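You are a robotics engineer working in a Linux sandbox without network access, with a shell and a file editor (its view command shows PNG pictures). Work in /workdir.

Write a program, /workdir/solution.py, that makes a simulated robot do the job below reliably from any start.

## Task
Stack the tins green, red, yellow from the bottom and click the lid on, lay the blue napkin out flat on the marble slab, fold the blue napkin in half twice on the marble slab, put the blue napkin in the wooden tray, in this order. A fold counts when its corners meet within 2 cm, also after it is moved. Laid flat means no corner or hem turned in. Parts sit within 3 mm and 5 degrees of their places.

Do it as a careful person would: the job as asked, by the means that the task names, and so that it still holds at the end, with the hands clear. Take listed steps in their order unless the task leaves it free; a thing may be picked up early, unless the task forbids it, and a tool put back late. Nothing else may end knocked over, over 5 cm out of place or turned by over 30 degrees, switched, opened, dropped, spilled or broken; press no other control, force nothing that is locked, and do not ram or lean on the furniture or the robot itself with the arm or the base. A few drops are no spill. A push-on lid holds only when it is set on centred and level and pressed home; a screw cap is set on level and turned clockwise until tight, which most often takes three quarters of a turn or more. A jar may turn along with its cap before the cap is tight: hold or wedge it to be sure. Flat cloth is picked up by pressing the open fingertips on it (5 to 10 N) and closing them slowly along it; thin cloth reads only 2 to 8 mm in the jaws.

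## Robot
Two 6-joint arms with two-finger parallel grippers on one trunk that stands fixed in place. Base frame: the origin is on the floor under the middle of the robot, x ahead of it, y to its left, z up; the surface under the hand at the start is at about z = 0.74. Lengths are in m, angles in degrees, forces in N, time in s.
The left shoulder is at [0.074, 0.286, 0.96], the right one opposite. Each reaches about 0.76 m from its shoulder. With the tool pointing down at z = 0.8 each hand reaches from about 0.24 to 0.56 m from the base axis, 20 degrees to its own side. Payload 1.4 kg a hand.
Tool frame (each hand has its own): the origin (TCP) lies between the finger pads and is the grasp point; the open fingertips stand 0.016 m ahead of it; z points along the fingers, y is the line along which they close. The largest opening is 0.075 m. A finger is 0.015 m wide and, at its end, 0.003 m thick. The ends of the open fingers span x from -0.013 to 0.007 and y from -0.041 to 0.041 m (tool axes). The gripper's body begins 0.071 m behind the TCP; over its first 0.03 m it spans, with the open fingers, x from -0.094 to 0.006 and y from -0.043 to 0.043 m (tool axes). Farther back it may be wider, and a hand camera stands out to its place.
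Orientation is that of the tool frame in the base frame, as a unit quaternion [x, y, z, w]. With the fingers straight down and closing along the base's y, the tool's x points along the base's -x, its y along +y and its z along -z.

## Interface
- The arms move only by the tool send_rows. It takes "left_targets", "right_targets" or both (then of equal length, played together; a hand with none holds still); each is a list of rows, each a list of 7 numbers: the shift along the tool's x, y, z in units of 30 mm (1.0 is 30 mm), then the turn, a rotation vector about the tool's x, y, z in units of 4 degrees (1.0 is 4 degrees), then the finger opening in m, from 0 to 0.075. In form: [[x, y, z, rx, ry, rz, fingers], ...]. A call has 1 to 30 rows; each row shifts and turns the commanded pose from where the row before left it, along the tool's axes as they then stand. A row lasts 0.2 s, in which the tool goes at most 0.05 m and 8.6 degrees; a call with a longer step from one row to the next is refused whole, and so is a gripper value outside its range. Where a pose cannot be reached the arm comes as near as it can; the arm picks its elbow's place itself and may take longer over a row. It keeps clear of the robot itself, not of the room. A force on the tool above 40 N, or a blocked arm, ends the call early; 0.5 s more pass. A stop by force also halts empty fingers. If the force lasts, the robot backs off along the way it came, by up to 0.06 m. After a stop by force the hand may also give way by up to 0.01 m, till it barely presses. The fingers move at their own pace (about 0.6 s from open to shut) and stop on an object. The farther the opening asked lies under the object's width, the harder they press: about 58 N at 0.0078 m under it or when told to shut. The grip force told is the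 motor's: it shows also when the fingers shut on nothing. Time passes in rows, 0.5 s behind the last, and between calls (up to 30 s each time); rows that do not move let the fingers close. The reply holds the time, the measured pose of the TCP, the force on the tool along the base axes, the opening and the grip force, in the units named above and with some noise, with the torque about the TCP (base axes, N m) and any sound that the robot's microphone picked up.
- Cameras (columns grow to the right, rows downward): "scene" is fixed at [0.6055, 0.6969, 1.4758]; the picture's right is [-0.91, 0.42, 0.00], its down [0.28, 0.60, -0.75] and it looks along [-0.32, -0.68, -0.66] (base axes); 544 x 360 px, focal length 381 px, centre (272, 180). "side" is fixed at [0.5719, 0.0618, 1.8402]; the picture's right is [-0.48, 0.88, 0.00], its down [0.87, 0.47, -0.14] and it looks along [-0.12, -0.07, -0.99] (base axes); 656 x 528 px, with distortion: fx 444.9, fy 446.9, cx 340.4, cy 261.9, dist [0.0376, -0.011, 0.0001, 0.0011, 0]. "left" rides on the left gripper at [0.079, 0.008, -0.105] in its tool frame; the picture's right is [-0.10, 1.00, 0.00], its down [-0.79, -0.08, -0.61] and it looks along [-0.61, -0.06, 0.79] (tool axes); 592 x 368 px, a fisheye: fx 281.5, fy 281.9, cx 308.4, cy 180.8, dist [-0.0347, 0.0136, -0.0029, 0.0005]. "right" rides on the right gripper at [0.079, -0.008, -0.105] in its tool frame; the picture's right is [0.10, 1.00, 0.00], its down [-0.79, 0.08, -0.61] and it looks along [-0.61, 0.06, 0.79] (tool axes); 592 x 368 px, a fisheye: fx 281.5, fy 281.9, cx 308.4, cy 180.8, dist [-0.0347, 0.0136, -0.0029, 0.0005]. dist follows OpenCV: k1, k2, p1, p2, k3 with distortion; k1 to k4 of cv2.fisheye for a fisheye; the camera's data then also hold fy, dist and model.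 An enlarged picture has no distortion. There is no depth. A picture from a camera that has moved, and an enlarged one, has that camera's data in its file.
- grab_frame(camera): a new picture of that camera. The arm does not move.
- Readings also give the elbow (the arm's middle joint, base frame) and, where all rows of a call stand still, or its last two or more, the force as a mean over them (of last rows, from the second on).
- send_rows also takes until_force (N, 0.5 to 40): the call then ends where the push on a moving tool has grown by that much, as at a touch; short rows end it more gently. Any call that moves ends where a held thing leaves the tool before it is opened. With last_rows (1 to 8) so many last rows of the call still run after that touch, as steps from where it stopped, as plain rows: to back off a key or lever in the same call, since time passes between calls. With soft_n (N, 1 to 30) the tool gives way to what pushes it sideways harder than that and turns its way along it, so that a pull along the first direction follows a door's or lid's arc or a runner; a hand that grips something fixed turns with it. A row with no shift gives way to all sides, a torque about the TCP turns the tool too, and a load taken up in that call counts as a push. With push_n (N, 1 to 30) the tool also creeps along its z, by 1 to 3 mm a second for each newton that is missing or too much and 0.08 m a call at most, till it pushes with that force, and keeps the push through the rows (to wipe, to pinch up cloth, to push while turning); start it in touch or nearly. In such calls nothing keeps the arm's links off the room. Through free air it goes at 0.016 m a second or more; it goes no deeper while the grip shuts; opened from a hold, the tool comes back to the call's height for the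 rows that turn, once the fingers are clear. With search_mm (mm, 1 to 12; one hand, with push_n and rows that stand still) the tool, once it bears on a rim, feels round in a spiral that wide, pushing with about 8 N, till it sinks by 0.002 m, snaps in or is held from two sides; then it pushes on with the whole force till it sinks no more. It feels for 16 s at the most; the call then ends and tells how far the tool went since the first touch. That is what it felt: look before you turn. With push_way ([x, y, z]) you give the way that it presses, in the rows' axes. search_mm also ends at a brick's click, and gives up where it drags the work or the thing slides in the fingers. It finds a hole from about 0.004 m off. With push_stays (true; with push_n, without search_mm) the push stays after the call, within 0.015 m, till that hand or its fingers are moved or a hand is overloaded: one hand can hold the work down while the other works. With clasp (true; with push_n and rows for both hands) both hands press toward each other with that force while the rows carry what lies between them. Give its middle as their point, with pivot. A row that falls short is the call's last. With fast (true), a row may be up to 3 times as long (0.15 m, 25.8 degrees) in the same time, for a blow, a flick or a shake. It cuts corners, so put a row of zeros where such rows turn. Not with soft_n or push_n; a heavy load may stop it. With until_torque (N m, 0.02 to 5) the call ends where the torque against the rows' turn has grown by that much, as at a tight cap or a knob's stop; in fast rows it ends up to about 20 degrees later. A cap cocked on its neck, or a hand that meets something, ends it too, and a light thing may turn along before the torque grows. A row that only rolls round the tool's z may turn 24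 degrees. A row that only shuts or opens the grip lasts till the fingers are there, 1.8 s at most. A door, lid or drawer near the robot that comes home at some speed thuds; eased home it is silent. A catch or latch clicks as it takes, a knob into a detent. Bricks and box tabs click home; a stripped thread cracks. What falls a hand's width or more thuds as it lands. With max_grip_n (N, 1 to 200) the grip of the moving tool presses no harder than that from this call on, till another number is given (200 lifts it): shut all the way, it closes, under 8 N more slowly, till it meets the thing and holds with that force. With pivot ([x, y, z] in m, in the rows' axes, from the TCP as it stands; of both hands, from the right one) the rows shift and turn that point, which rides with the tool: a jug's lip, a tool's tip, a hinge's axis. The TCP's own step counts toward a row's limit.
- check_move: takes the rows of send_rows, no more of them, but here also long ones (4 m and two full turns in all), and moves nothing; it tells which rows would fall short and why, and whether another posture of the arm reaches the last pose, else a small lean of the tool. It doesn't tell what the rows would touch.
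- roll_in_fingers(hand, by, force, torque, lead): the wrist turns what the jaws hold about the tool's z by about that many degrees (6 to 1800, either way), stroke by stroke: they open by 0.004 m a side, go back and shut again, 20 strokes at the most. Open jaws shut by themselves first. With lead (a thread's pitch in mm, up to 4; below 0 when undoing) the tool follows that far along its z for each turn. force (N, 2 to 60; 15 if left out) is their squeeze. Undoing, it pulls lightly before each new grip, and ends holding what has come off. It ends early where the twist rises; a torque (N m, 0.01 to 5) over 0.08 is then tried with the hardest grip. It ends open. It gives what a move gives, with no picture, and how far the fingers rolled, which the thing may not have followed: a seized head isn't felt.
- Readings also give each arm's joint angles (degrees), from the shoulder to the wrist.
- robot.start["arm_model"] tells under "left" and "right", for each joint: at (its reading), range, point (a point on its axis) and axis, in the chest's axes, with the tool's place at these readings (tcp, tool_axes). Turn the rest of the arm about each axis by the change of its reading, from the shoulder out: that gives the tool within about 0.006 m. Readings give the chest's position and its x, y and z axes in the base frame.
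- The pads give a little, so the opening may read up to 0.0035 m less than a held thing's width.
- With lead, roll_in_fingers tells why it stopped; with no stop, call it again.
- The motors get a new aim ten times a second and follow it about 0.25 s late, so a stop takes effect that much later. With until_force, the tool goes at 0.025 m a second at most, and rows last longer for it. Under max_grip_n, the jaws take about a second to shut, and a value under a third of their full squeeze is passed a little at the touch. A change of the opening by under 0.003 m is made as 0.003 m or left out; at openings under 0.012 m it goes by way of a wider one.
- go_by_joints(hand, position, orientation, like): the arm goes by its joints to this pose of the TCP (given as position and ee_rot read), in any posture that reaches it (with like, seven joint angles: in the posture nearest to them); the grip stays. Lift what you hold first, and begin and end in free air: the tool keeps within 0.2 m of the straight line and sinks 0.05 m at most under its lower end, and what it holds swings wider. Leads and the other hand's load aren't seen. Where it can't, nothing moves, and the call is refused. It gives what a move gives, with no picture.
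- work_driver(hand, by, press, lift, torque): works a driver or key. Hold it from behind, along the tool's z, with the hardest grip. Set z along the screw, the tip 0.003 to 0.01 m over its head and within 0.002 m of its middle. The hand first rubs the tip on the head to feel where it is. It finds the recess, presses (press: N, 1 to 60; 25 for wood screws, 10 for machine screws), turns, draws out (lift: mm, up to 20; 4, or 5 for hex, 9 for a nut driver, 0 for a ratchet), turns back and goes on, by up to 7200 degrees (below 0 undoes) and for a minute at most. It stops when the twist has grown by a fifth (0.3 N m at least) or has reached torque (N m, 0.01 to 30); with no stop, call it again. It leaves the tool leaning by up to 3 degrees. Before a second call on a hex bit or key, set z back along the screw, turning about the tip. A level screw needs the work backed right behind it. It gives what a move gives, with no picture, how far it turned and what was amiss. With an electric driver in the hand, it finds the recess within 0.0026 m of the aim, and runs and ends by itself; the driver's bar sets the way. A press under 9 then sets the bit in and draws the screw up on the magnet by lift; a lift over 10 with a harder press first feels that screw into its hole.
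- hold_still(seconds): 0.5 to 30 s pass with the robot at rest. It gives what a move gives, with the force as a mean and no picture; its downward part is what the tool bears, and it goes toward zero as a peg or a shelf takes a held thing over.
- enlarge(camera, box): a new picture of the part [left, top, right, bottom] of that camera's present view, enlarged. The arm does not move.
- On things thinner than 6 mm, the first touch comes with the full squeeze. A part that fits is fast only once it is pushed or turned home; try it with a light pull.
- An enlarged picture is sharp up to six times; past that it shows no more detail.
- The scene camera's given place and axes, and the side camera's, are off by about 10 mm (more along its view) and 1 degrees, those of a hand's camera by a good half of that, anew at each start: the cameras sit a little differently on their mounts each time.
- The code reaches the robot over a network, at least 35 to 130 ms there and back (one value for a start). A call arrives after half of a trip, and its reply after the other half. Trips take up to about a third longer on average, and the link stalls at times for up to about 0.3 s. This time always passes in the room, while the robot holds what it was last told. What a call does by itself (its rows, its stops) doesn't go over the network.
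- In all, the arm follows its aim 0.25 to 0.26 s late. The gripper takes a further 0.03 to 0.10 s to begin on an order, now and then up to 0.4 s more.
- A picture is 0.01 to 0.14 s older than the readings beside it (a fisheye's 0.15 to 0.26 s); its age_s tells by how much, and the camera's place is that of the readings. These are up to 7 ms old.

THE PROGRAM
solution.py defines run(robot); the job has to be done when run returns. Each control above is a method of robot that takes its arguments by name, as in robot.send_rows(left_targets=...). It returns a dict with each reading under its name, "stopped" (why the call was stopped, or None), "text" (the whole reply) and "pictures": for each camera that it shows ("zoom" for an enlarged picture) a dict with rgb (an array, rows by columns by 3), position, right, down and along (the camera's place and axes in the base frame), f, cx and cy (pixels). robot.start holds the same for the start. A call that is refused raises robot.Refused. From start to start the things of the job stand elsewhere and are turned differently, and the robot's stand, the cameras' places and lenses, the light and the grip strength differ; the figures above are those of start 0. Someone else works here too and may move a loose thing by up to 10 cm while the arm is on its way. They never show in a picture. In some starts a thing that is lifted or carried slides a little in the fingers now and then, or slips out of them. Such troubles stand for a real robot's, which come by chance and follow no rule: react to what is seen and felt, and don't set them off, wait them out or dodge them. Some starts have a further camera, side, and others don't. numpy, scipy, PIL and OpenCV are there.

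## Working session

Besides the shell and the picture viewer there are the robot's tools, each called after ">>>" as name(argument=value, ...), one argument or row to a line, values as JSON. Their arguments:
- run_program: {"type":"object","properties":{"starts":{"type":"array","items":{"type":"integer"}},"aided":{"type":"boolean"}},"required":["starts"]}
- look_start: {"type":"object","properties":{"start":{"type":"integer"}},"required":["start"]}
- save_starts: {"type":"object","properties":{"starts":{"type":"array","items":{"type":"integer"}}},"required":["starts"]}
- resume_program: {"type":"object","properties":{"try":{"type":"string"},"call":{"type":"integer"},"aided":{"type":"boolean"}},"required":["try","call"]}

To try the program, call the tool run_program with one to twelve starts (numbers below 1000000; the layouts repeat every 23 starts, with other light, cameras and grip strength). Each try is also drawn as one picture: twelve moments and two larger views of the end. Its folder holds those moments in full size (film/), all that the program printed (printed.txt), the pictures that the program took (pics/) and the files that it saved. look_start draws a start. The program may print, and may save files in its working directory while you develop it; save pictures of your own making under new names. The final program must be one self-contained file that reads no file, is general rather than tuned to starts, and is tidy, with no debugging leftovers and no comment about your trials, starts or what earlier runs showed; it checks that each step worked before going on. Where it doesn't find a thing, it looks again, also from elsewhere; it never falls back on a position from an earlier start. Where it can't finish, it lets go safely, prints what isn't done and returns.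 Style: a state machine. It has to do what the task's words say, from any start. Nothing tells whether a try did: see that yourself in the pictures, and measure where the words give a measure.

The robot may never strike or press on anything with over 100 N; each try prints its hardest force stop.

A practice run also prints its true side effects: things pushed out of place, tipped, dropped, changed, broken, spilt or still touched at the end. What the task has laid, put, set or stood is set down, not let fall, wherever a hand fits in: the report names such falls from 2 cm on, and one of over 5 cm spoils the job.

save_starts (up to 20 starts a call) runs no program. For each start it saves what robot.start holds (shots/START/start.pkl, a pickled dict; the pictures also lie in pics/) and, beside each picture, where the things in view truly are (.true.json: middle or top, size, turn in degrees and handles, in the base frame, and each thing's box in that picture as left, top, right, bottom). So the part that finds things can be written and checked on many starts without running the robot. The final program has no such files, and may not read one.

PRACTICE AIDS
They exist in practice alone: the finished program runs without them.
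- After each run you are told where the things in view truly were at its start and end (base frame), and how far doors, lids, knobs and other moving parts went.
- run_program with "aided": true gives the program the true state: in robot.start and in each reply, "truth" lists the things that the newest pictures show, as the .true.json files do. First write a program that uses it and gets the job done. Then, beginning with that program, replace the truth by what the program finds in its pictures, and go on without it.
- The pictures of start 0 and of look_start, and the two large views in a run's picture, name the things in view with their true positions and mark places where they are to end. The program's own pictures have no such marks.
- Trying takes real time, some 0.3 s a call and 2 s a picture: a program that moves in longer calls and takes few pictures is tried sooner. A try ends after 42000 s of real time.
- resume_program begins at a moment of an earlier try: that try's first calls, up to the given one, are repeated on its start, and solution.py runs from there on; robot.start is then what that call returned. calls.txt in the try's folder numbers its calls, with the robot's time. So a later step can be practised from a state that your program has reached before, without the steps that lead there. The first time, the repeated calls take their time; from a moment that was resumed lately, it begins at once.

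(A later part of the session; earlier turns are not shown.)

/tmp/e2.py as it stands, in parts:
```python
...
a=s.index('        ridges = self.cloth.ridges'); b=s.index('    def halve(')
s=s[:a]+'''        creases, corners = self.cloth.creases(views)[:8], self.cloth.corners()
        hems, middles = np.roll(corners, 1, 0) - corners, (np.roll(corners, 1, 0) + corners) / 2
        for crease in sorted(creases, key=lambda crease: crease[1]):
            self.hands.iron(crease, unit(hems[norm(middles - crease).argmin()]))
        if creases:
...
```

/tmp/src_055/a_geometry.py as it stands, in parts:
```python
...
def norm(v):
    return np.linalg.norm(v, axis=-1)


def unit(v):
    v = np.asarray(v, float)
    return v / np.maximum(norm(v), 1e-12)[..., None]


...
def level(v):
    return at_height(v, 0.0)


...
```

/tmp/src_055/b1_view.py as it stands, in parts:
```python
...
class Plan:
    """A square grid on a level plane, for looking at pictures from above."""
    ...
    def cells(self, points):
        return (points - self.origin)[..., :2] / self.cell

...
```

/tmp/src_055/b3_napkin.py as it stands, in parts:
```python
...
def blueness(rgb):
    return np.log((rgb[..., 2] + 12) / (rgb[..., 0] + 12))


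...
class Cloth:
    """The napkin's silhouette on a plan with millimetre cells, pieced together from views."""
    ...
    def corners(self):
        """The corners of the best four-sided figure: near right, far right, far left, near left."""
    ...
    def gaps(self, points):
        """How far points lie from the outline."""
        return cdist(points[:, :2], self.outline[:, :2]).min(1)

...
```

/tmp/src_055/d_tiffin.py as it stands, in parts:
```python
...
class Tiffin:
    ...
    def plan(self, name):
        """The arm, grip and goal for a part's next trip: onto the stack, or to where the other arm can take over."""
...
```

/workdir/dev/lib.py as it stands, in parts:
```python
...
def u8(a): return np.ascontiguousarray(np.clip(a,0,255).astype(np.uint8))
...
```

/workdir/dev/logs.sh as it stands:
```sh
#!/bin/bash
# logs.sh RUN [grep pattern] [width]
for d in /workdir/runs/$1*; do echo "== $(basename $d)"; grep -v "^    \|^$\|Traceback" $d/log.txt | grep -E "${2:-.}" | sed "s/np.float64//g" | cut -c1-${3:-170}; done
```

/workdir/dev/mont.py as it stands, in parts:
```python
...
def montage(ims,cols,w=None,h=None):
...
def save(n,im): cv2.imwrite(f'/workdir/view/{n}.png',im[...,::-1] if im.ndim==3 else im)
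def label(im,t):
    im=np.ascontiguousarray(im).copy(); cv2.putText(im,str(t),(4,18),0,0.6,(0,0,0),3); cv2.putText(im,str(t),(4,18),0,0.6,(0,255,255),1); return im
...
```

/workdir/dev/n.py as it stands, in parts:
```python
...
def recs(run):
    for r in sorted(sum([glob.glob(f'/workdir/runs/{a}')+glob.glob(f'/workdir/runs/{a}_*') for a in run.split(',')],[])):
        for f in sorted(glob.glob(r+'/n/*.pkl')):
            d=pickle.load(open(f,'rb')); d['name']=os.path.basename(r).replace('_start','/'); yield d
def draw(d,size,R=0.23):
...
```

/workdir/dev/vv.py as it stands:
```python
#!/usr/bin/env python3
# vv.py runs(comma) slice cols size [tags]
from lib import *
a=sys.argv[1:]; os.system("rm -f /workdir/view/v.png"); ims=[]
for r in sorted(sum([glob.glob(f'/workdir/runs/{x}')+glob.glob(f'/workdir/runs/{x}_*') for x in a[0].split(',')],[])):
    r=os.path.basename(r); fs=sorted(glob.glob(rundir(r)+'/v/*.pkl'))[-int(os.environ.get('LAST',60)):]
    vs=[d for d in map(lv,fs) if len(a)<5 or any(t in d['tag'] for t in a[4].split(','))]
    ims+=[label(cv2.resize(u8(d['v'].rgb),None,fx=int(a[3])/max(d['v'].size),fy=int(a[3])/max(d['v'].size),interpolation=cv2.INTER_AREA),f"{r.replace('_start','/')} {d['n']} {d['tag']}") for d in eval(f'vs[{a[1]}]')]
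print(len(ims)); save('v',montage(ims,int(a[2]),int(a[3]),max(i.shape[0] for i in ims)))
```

>>> resume_program(
  try="054_start15",
  call=286,
  aided=true,
)

```text
start 15: the program ran to its end; ended at 408 s after 15 calls; force stops 0; side effects: lunch napkin is still touched; picture: runs/064_start15/film.png
truly, at the start (base frame, m): green tiffin tin middle [0.295, 0.54, 0.763], turned -90.0 degrees; red tiffin tin middle [0.307, 0.056, 0.763], turned -113.0 degrees; yellow tiffin tin middle [0.277, 0.66, 0.763], turned 119.0 degrees; tiffin lid middle [0.272, -0.083, 0.754], turned 131.0 degrees; blue napkin middle [0.556, 0.024, 0.76], its own corners [[0.559, 0.053, 0.741], [0.631, -0.002, 0.742], [0.59, 0.061, 0.778], [0.464, 0.024, 0.741]], 21% lying open; marble slab top [0.41, 0.29, 0.75], turned -90.0 degrees; lunch tray top [0.468, 0.6, 0.745], turned -89.0 degrees; wooden tray middle [0.468, 0.6, 0.751], turned -89.0 degrees
truly, at the end (base frame, m): green tiffin tin middle [0.295, 0.54, 0.763], turned -90.0 degrees; red tiffin tin middle [0.295, 0.541, 0.803], turned -43.0 degrees; yellow tiffin tin middle [0.295, 0.542, 0.843], turned 121.0 degrees; tiffin lid middle [0.295, 0.542, 0.874], turned -148.0 degrees; blue napkin middle [0.418, 0.293, 0.753], its own corners [[0.373, 0.443, 0.769], [0.538, 0.451, 0.751], [0.554, 0.147, 0.751], [0.428, 0.151, 0.752]], 67% lying open; marble slab top [0.41, 0.29, 0.75], turned -90.0 degrees; lunch tray top [0.468, 0.6, 0.745], turned -89.0 degrees; wooden tray middle [0.468, 0.6, 0.751], turned -89.0 degrees
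```

```bash
cd /workdir/dev && for r in 063 064; do ./logs.sh $r "drawn|CASE|PEEK|CORNER|WIPED|Setb|Error" 230; done; python3 vv.py 063,064 -6: 6 300
```

```text
== 063_start15
[298 418s 120r]   drawn [0.038 0.   ] 9 [('left', 0.0018, [-3.0, -4.0, 4.0]), ('right', 0.0018, [1.0, 0.0, 3.0])]
[298 418s 120r] PEEK pinched mid [260, 288, 756] rel [[-25, 128, 16], [267, 175, 1], [298, -131, 1], [6, -134, 26]] len [131, 319, 326, 135] jaw [1.8, 1.8] ['yaw 94 z [ 0.01  0.4  -0.92]', 'yaw 94 z [ 0.03  0.31 -0.95]']
[300 421s 133r] PEEK landed mid [381, 299, 766] rel [[-23, 130, 25], [146, 164, 1], [177, -142, 1], [2, -135, 34]] len [132, 220, 227, 137] jaw [1.8, 1.8] ['yaw 93 z [ 0.02  0.4  -0.92]', 'yaw 95 z [ 0.01  0.43 -0.9 ]']
[304 425s 145r] CORNER left [29, 25, 7]
[307 430s 164r] CORNER left [29, 25, 7]
[310 457s 240r] CORNER left [29, 25, 7]
<run_path>.Setback: the right arm cannot follow its way
== 064_start15
[298 404s 43r]   drawn [0.038 0.   ] 9 [('left', 0.0018, [-1.0, -3.0, 4.0]), ('right', 0.0014, [1.0, 0.0, 3.0])]
[298 404s 43r] PEEK pinched mid [261, 289, 756] rel [[-12, 144, 11], [276, 164, 1], [294, -140, 1], [7, -141, 24]] len [144, 321, 326, 143] jaw [1.8, 1.4] ['yaw 95 z [ 0.01  0.4  -0.92]', 'yaw 95 z [ 0.03  0.31 -0.95]']
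[300 407s 57r] PEEK landed mid [382, 300, 766] rel [[-9, 145, 20], [155, 153, 1], [173, -151, 1], [2, -143, 30]] len [145, 218, 230, 144] jaw [1.8, 1.4] ['yaw 94 z [ 0.02  0.4  -0.91]', 'yaw 95 z [ 0.02  0.43 -0.9 ]']
<run_path>.Setback: the right arm cannot follow its way
3
```

View /workdir/view/v.png

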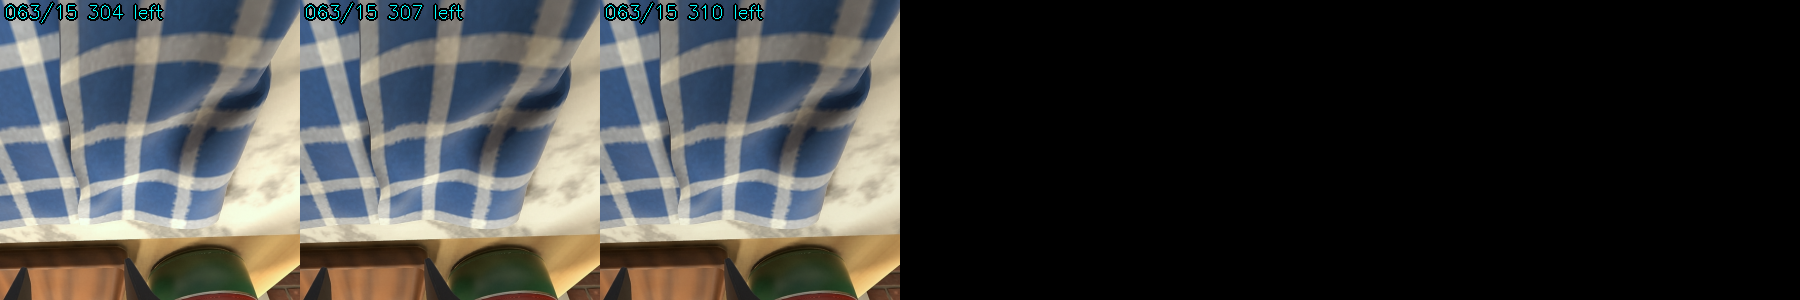

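```bash
cd /workdir/dev && cat > /tmp/t.py <<'EOF'
from n import *
ims=[]
for d in recs('04*,05*'):
    if d['open'] and d['open']>=0.95 and d['true'] is not None:
        im=cv2.imdecode(d['im'],1).astype(np.float32); h=(len(im)-1)/2000; t=d['true']
        src=((t-d['centre'])[:,:2]+h)*1000
        M=cv2.getPerspectiveTransform(src.astype(np.float32),np.float32([[20,20],[330,20],[330,330],[20,330]]))
        w=cv2.warpPerspective(im,M,(350,350)); b=blueness(w)
        key=d['name'].split('/')[1]
        if key in [k for k,_ in ims]: continue
        ims.append((key,label(np.hstack([u8(w[:175,:175]),u8(np.dstack([(b[:175,:175]+0.3)*700]*3))]),d['name'])))
        pr=np.median(b[:,40:310],1); print(d['name'],pr[12:34:2].round(2),'inner',pr[53:58].min().round(2),pr[84:89].min().round(2),'far',pr[326:338:2].round(2))
save('v',montage([i for _,i in ims],4,440,220))
EOF
PYTHONPATH=. python3 /tmp/t.py
```

```text
Traceback (most recent call last):
  File "/tmp/t.py", line 1, in <module>
    from n import *
  File "/workdir/dev/n.py", line 4, in <module>
    from lib import *
  File "/workdir/dev/lib.py", line 3, in <module>
    from mont import *
  File "/workdir/dev/mont.py", line 1, in <module>
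    import pickle,cv2,numpy as np,sys
ModuleNotFoundError: No module named 'cv2'
```

View /workdir/view/v.png

```text
The path /workdir/view/v.png does not exist. Please provide a valid path.
```

```bash
cd /workdir/dev && cp /tmp/t.py t.py && python3 t.py
```

```text
040/7 [-0.19 -0.19 -0.19 -0.18 -0.15 -0.09 -0.06 -0.03  0.07  0.34  0.53] inner -0.04 -0.04 far [ 0.63  0.62  0.61  0.46  0.   -0.1 ]
051/12 [0.01 0.06 0.12 0.21 0.31 0.42 0.45 0.46 0.44 0.38 0.24] inner 0.21 0.07 far [ 0.45  0.44  0.42  0.26 -0.1  -0.18]
051/18 [-0.18 -0.18 -0.18 -0.18 -0.18 -0.16 -0.07 -0.03 -0.02  0.08  0.46] inner -0.02 -0.02 far [0.56 0.56 0.55 0.55 0.51 0.5 ]
051/3 [-0.2  -0.19 -0.15 -0.07 -0.06 -0.04  0.11  0.55  0.64  0.64  0.64] inner -0.04 -0.04 far [ 0.54  0.36 -0.05 -0.17 -0.17 -0.18]
051/5 [-0.17 -0.17 -0.17 -0.13 -0.05 -0.02 -0.01  0.15  0.56  0.69  0.7 ] inner -0.02 -0.02 far [ 0.58  0.56  0.51  0.28 -0.06 -0.17]
054/14 [-0.19 -0.18 -0.15 -0.11 -0.05 -0.01  0.11  0.38  0.49  0.53  0.53] inner -0.02 -0.02 far [ 0.65  0.62  0.44  0.07 -0.14 -0.17]
054/15 [-0.13 -0.15 -0.15 -0.13 -0.09 -0.03 -0.02  0.    0.16  0.58  0.61] inner -0.02 -0.02 far [ 0.47  0.45  0.33  0.1  -0.1  -0.18]
054/9 [-0.17 -0.17 -0.17 -0.14 -0.08 -0.04 -0.03  0.06  0.39  0.61  0.63] inner -0.03 -0.03 far [0.64 0.65 0.64 0.61 0.53 0.33]
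```

View /workdir/view/v.png

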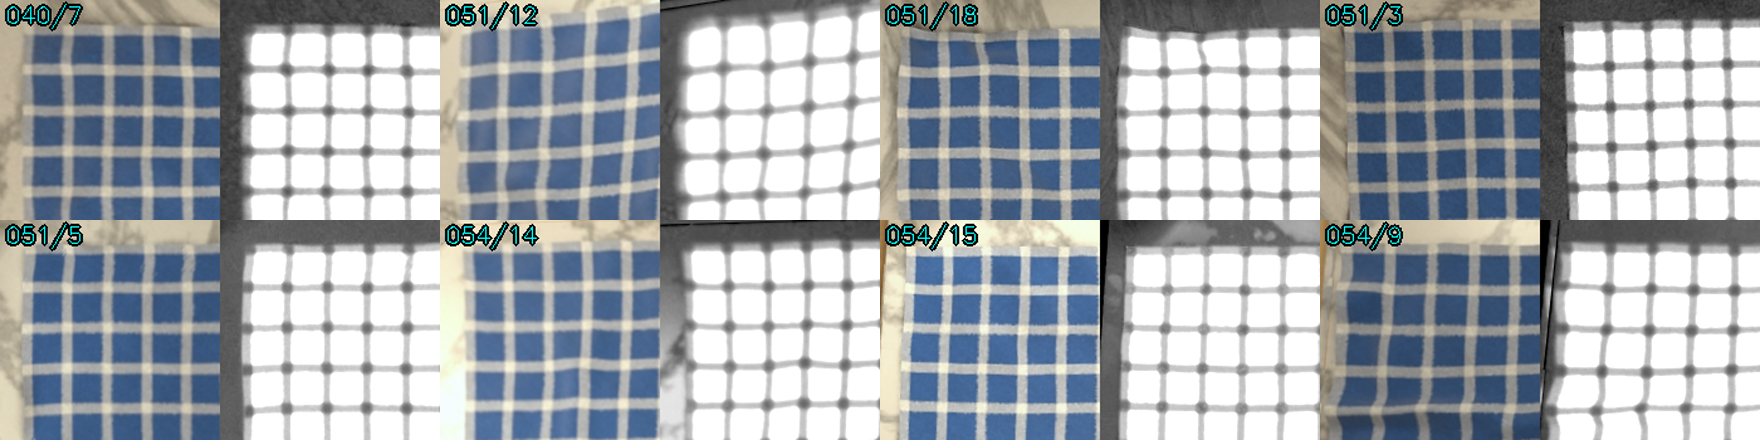

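```bash
cd /workdir/dev && ./logs.sh 054_start16 "SHAPE|seen" 200 | tail -8; cat > t.py <<'EOF'
from n import *
ims=[]
for d in recs('054_start16,054_start15,054_start14'):
    if d['open'] and d['open']>=0.9: last=d; ims=[x for x in ims if x['name']!=d['name']]+[d]
out=[]
for d in ims:
    im=cv2.imdecode(d['im'],1).astype(np.float32)[90:510,90:510]; b=cv2.GaussianBlur(blueness(im),(0,0),1)
    H=np.histogram2d(b.ravel(),im[...,0].ravel(),(105,105),((-0.3,0.12),(150,270)))[0][::-1]
    out+=[u8(im),u8(np.dstack([(b+0.3)*700]*3)),u8(cv2.resize(np.dstack([np.log1p(H)*40]*3),(420,420),interpolation=0))]
save('v',montage(out,3,340,340))
EOF
python3 t.py
```

```text
[445 618s 1203r]   SHAPE fold_once -> turn_strip sides [157, 312, 160, 319] cg [7, 4, 5, 10] eg 5 true [308, 34, 312, 18] [314, 308] 0.49
[459 644s 1257r]   seen turn_strip 1 share 0.53 hem [0.156] open 0.5
[459 644s 1257r]   SHAPE turn_strip -> fold_twice sides [309, 171, 316, 158] cg [1, 8, 17, 8] eg 6 true [304, 33, 308, 19] [310, 304] 0.5
[489 705s 1443r]   seen fold 1 share 0.28 hem [0.169] open 0.26
[489 705s 1443r]   SHAPE fold_twice -> put_away sides [151, 175, 167, 168] cg [10, 8, 18, 3] eg 5 true [8, 34, 13, 22] [26, 29] 0.26
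[506 740s 1535r]   seen turn_packet 1 share 0.28 hem [0.146] open 0.27
[535 782s 1690r]   seen put_away 2 share 0.25 hem [0.146] open 0.24
[535 782s 1690r]   SHAPE put_away -> put_away sides [178, 163, 132, 153] cg [10, 11, 3, 6] eg 5 true [8, 29, 7, 23] [21, 30] 0.24
```

View /workdir/view/v.png

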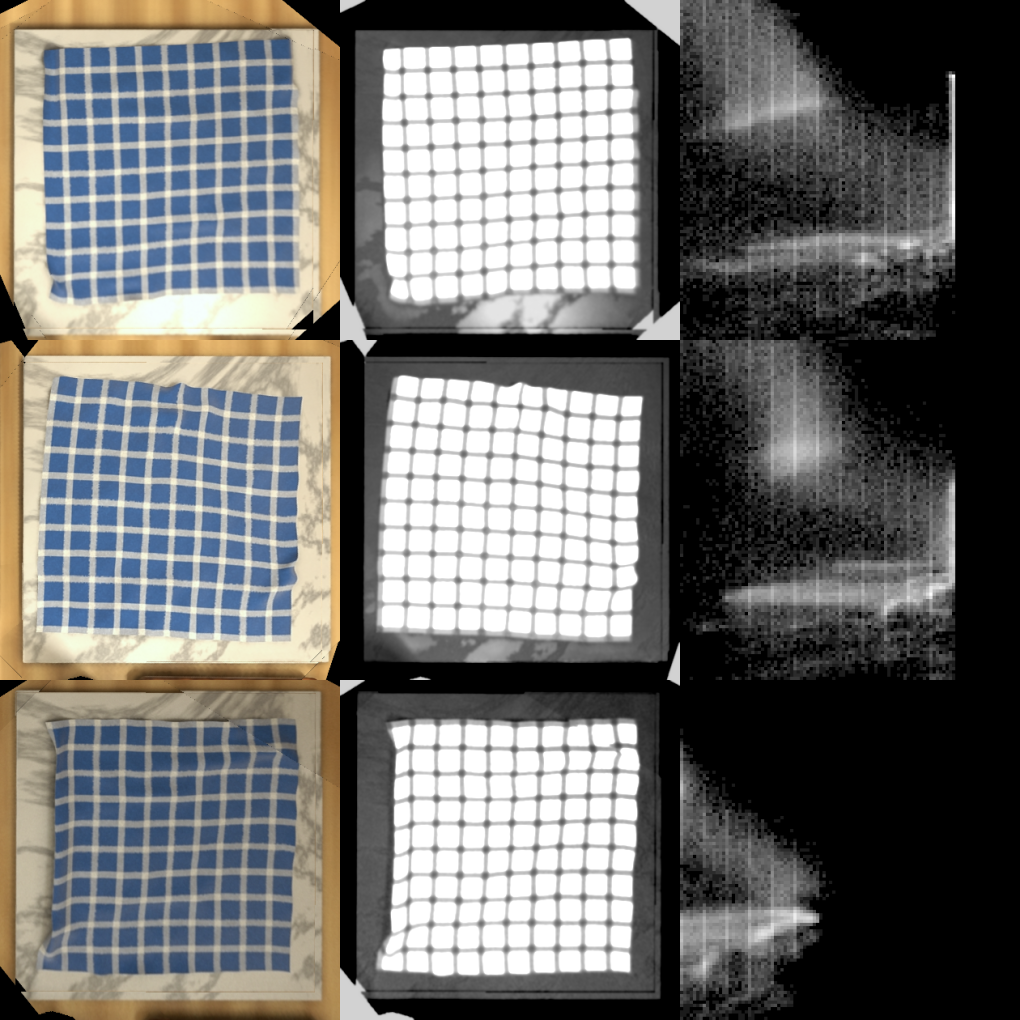

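```bash
cd /workdir/dev && cat >> n.py <<'EOF'
class Top:
    def __init__(s,im): s.im=im.astype(np.float32); s.glare=245
    def sample(s,p): return s.im
    def shows(s,p): return s.im.sum(-1)>0
def cloth_of(d):
    im=cv2.imdecode(d['im'],1); return Cloth(Plan(d['centre'],(len(im)-1)/2000,0.001),[Top(im)])
EOF
cat > t.py <<'EOF'
from n import *
out=[]
for d in recs('04*,05*'):
    if d['open'] and d['open']>=0.88:
        c=cloth_of(d); co=c.corners(); o=c.outline
        hull=cv2.convexHull((o[:,:2]*1000).astype(np.float32)); df=max(cv2.pointPolygonTest(hull,(float(p[0]*1000),float(p[1]*1000)),True) for p in o)
        s=norm(np.roll(co,-1,0)-co)*1000
        im=draw(d,250,0.18); t=f"s{c.share:.2f} d{df:.0f} g{c.gaps(co).max()*1000:.0f} l{s.min():.0f}"
        cv2.rectangle(im,(30,110),(225,130),(0,0,0),-1); cv2.putText(im,t,(32,125),0,0.5,(255,255,0),1,cv2.LINE_AA); out.append((max(df,c.gaps(co).max()*1000),im))
out.sort(key=lambda x:x[0]); print(len(out))
save('v',montage([i for _,i in out][:35],7))
EOF
python3 t.py
```

```text
62
```

View /workdir/view/v.png

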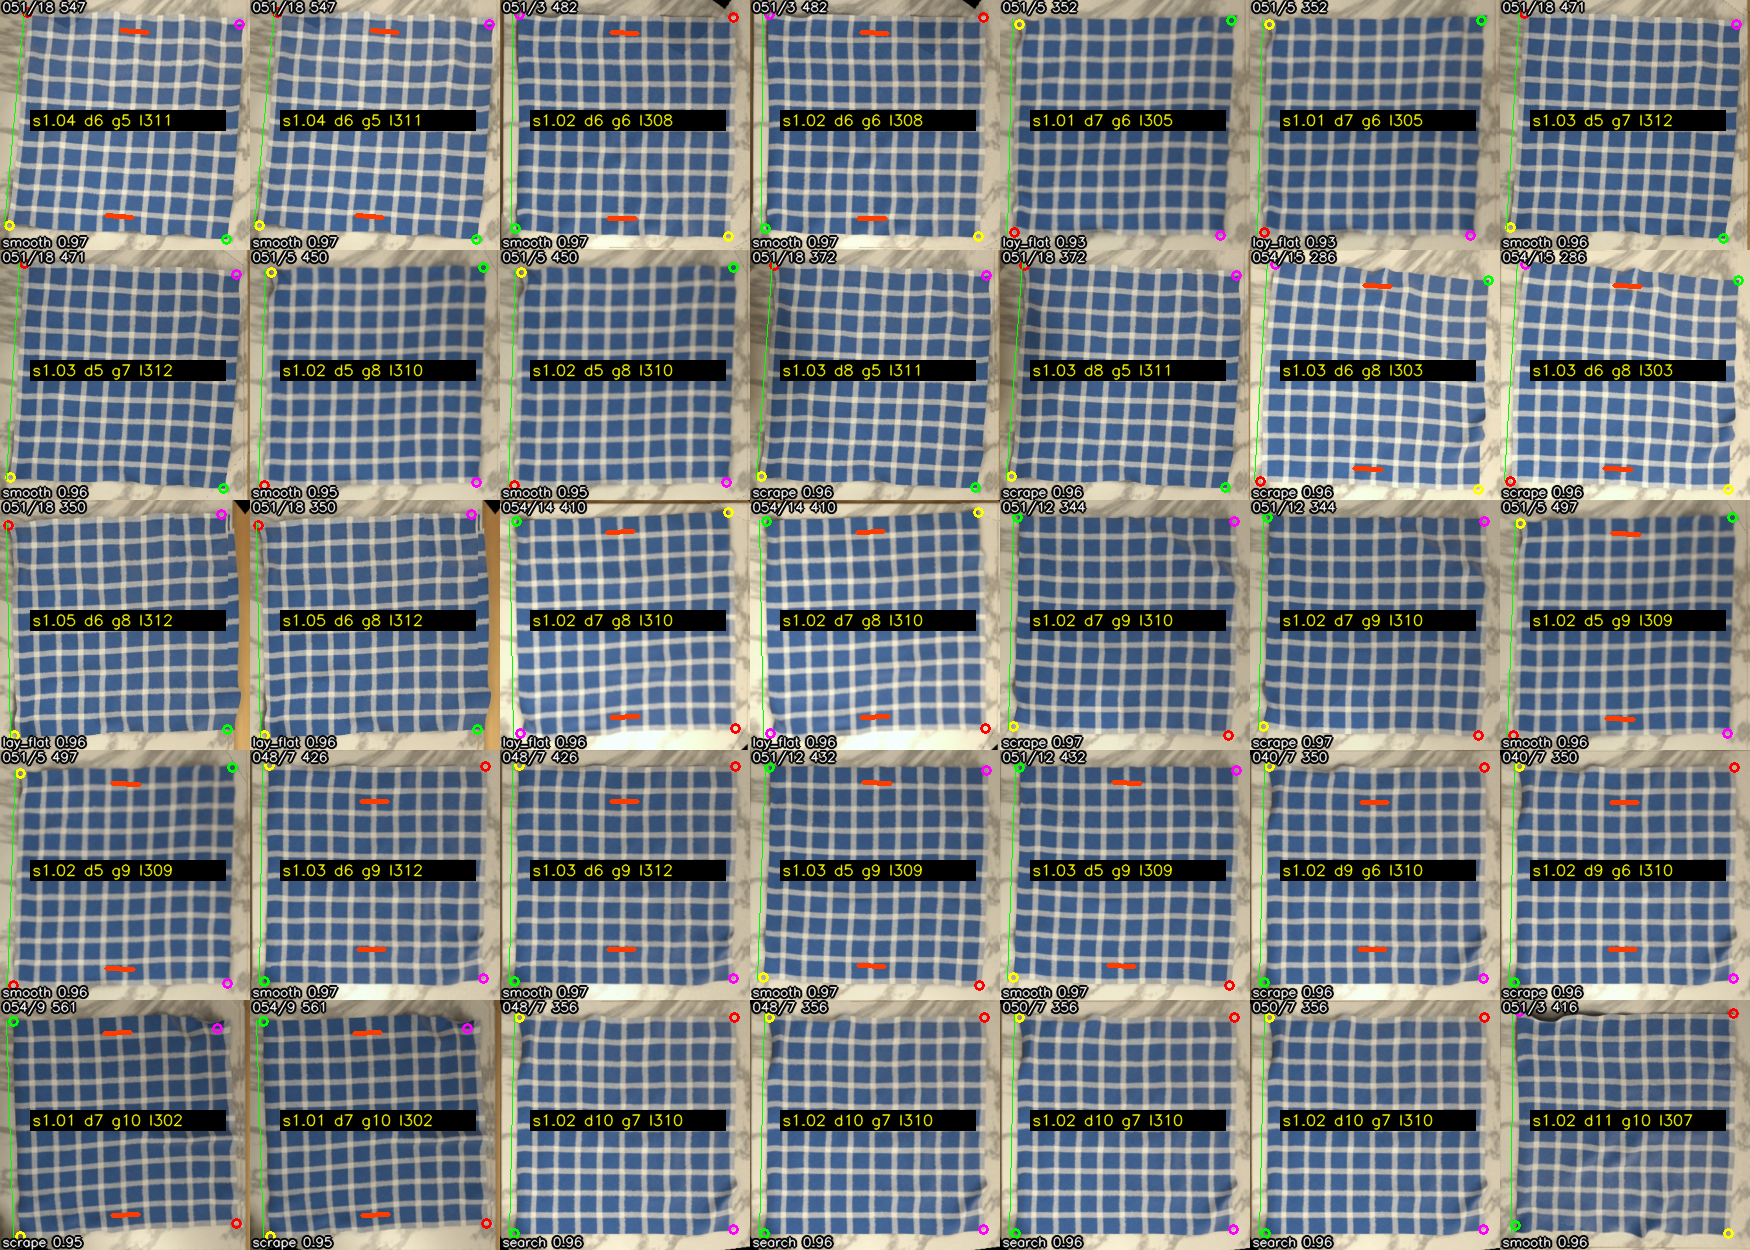

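```bash
cd /workdir/dev && sed -i "s/for r in sorted(sum(\[glob/for r in sorted(set(sum([glob/; s/for a in run.split(',')\],\[\])):/for a in run.split(',')],[]))):/" n.py && cat > t.py <<'EOF'
from n import *
def tips(c):
    co=c.corners(); res=[]
    for k in range(4):
        ax=unit(co[[k-1,(k+1)%4]]-co[k]); p=co[k]
        for _ in range(2):
            uv=(c.outline-p)@np.linalg.pinv(ax)
            p=p+np.array([np.median(np.r_[a[(np.abs(a)<0.015)&(np.abs(b-0.025)<0.011)],0]) for a,b in (uv.T,uv.T[::-1])])@ax
        res.append((p,ax))
    return res
out=[];E=[]
for d in recs('04*,05*'):
    if d['open'] and d['open']>=0.9:
        c=cloth_of(d); im=cv2.imdecode(d['im'],1)
        for p,ax in tips(c):
            g=c.gaps(p[None])[0]; t=d['true'][norm(d['true']-p).argmin()]; e=norm(level(t-p))
            if g>0.016: continue
            uv=np.dstack(np.meshgrid(*[np.arange(-15,50,0.5)/1000]*2)); w=cv2.remap(im,c.plan.cells(p+uv@ax).astype(np.float32),None,1)
            cv2.circle(w,(30,30),2,(0,255,0),-1); cv2.circle(w,tuple(((t-p)@np.linalg.pinv(ax)*2000+30).round().astype(int).tolist()),2,(255,0,0),-1)
            cv2.putText(w,f"g{g*1e3:.1f} z{t[2]*1e3-750:.0f} {d['name']}",(1,125),0,0.35,(0,0,0),1,cv2.LINE_AA); out.append((g,w)); E.append((g,e))
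E=np.array(E)*1e3
for lo in range(0,16,2): m=(E[:,0]>=lo)&(E[:,0]<lo+2); print(lo,m.sum(),np.percentile(E[m,1],[0,50,90,100]).round(1) if m.any() else '')
out.sort(key=lambda x:-x[0]); save('v',montage([i for _,i in out][:60],12))
EOF
python3 t.py
```

```text
0 45 [ 1.   3.4  8.5 30.4]
2 31 [ 0.6  4.5 11.3 17.1]
4 23 [ 1.1  4.3  8.8 14.7]
6 13 [0.6 1.4 2.8 3.9]
8 5 [1.7 2.6 6.6 9. ]
10 0 
12 0 
14 1 [52. 52. 52. 52.]
```

View /workdir/view/v.png

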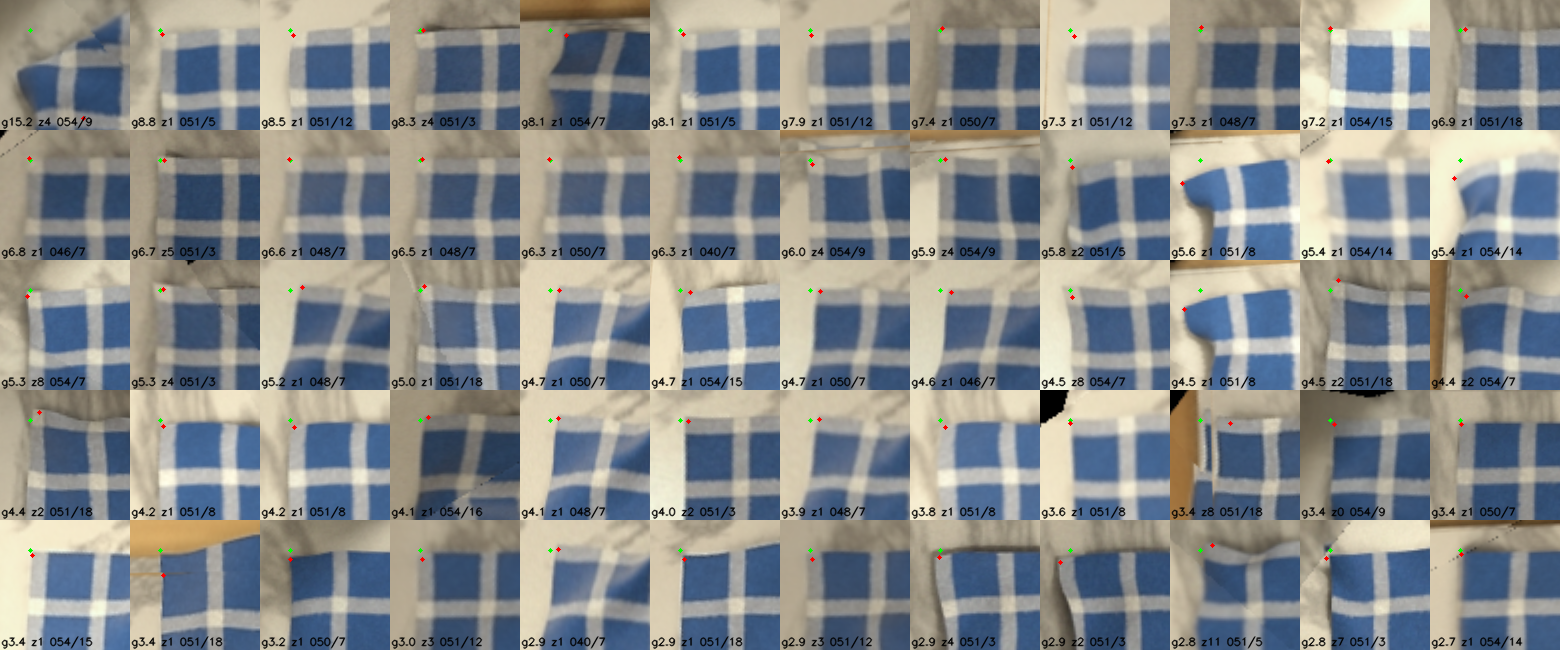

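```bash
cd /workdir/dev && sed -i '/^out=\[\];E/,$d' t.py && cat >> t.py <<'EOF'
R=[]
for d in recs('04*,05*'):
    if d['open'] and d['open']>=0.9:
        c=cloth_of(d); co=np.array([p for p,_ in tips(c)]); s=np.roll(co,-1,0)-co
        e=cdist(co[:,:2],d['true'][:,:2]).min(1).max(); dev=c.gaps((co+np.linspace(0.05,.95,19)[:,None,None]*s).reshape(-1,3)).max()
        R.append((round(dev*1e3),round(norm(s).min()*1e3),round(c.gaps(co).max()*1e3),'err',round(e*1e3),d['open'],round(c.share,2),d['name'],d['n']))
for r in sorted(R): print(*r)
EOF
python3 t.py
```

```text
4 306 8 err 7 0.95 1.02 051/5 450
4 306 9 err 5 0.96 1.02 051/5 497
4 307 5 err 5 0.97 1.02 051/3 482
4 308 8 err 5 0.97 1.03 051/12 432
4 309 5 err 10 0.97 1.04 051/18 547
4 310 7 err 8 0.96 1.03 051/18 471
5 304 6 err 7 0.93 1.01 051/5 352
5 307 8 err 5 0.97 1.02 051/12 344
5 307 8 err 10 0.96 1.02 051/3 416
5 308 4 err 8 0.96 1.03 051/18 372
6 301 7 err 5 0.96 1.03 054/15 286
6 307 5 err 9 0.96 1.02 054/14 410
6 307 6 err 4 0.96 1.02 050/7 356
6 307 7 err 4 0.96 1.02 048/7 356
6 308 6 err 4 0.96 1.02 040/7 350
7 307 7 err 8 0.96 1.03 051/3 346
7 310 4 err 15 0.96 1.05 051/18 350
8 300 4 err 12 0.94 0.99 051/8 572
8 300 6 err 15 0.93 0.98 051/8 670
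8 309 6 err 5 0.97 1.03 048/7 426
9 293 6 err 19 0.95 1.01 054/9 561
9 300 4 err 11 0.94 0.98 054/16 412
9 305 4 err 5 0.93 1.0 051/8 480
9 308 7 err 5 0.97 1.04 050/7 450
10 307 7 err 6 0.97 1.03 046/7 402
10 310 7 err 6 0.97 1.03 048/7 390
11 283 15 err 52 0.91 0.97 054/9 538
12 280 8 err 30 0.92 0.98 054/7 443
22 304 23 err 37 0.95 1.01 051/12 320
23 305 25 err 51 0.94 0.99 054/7 385
```

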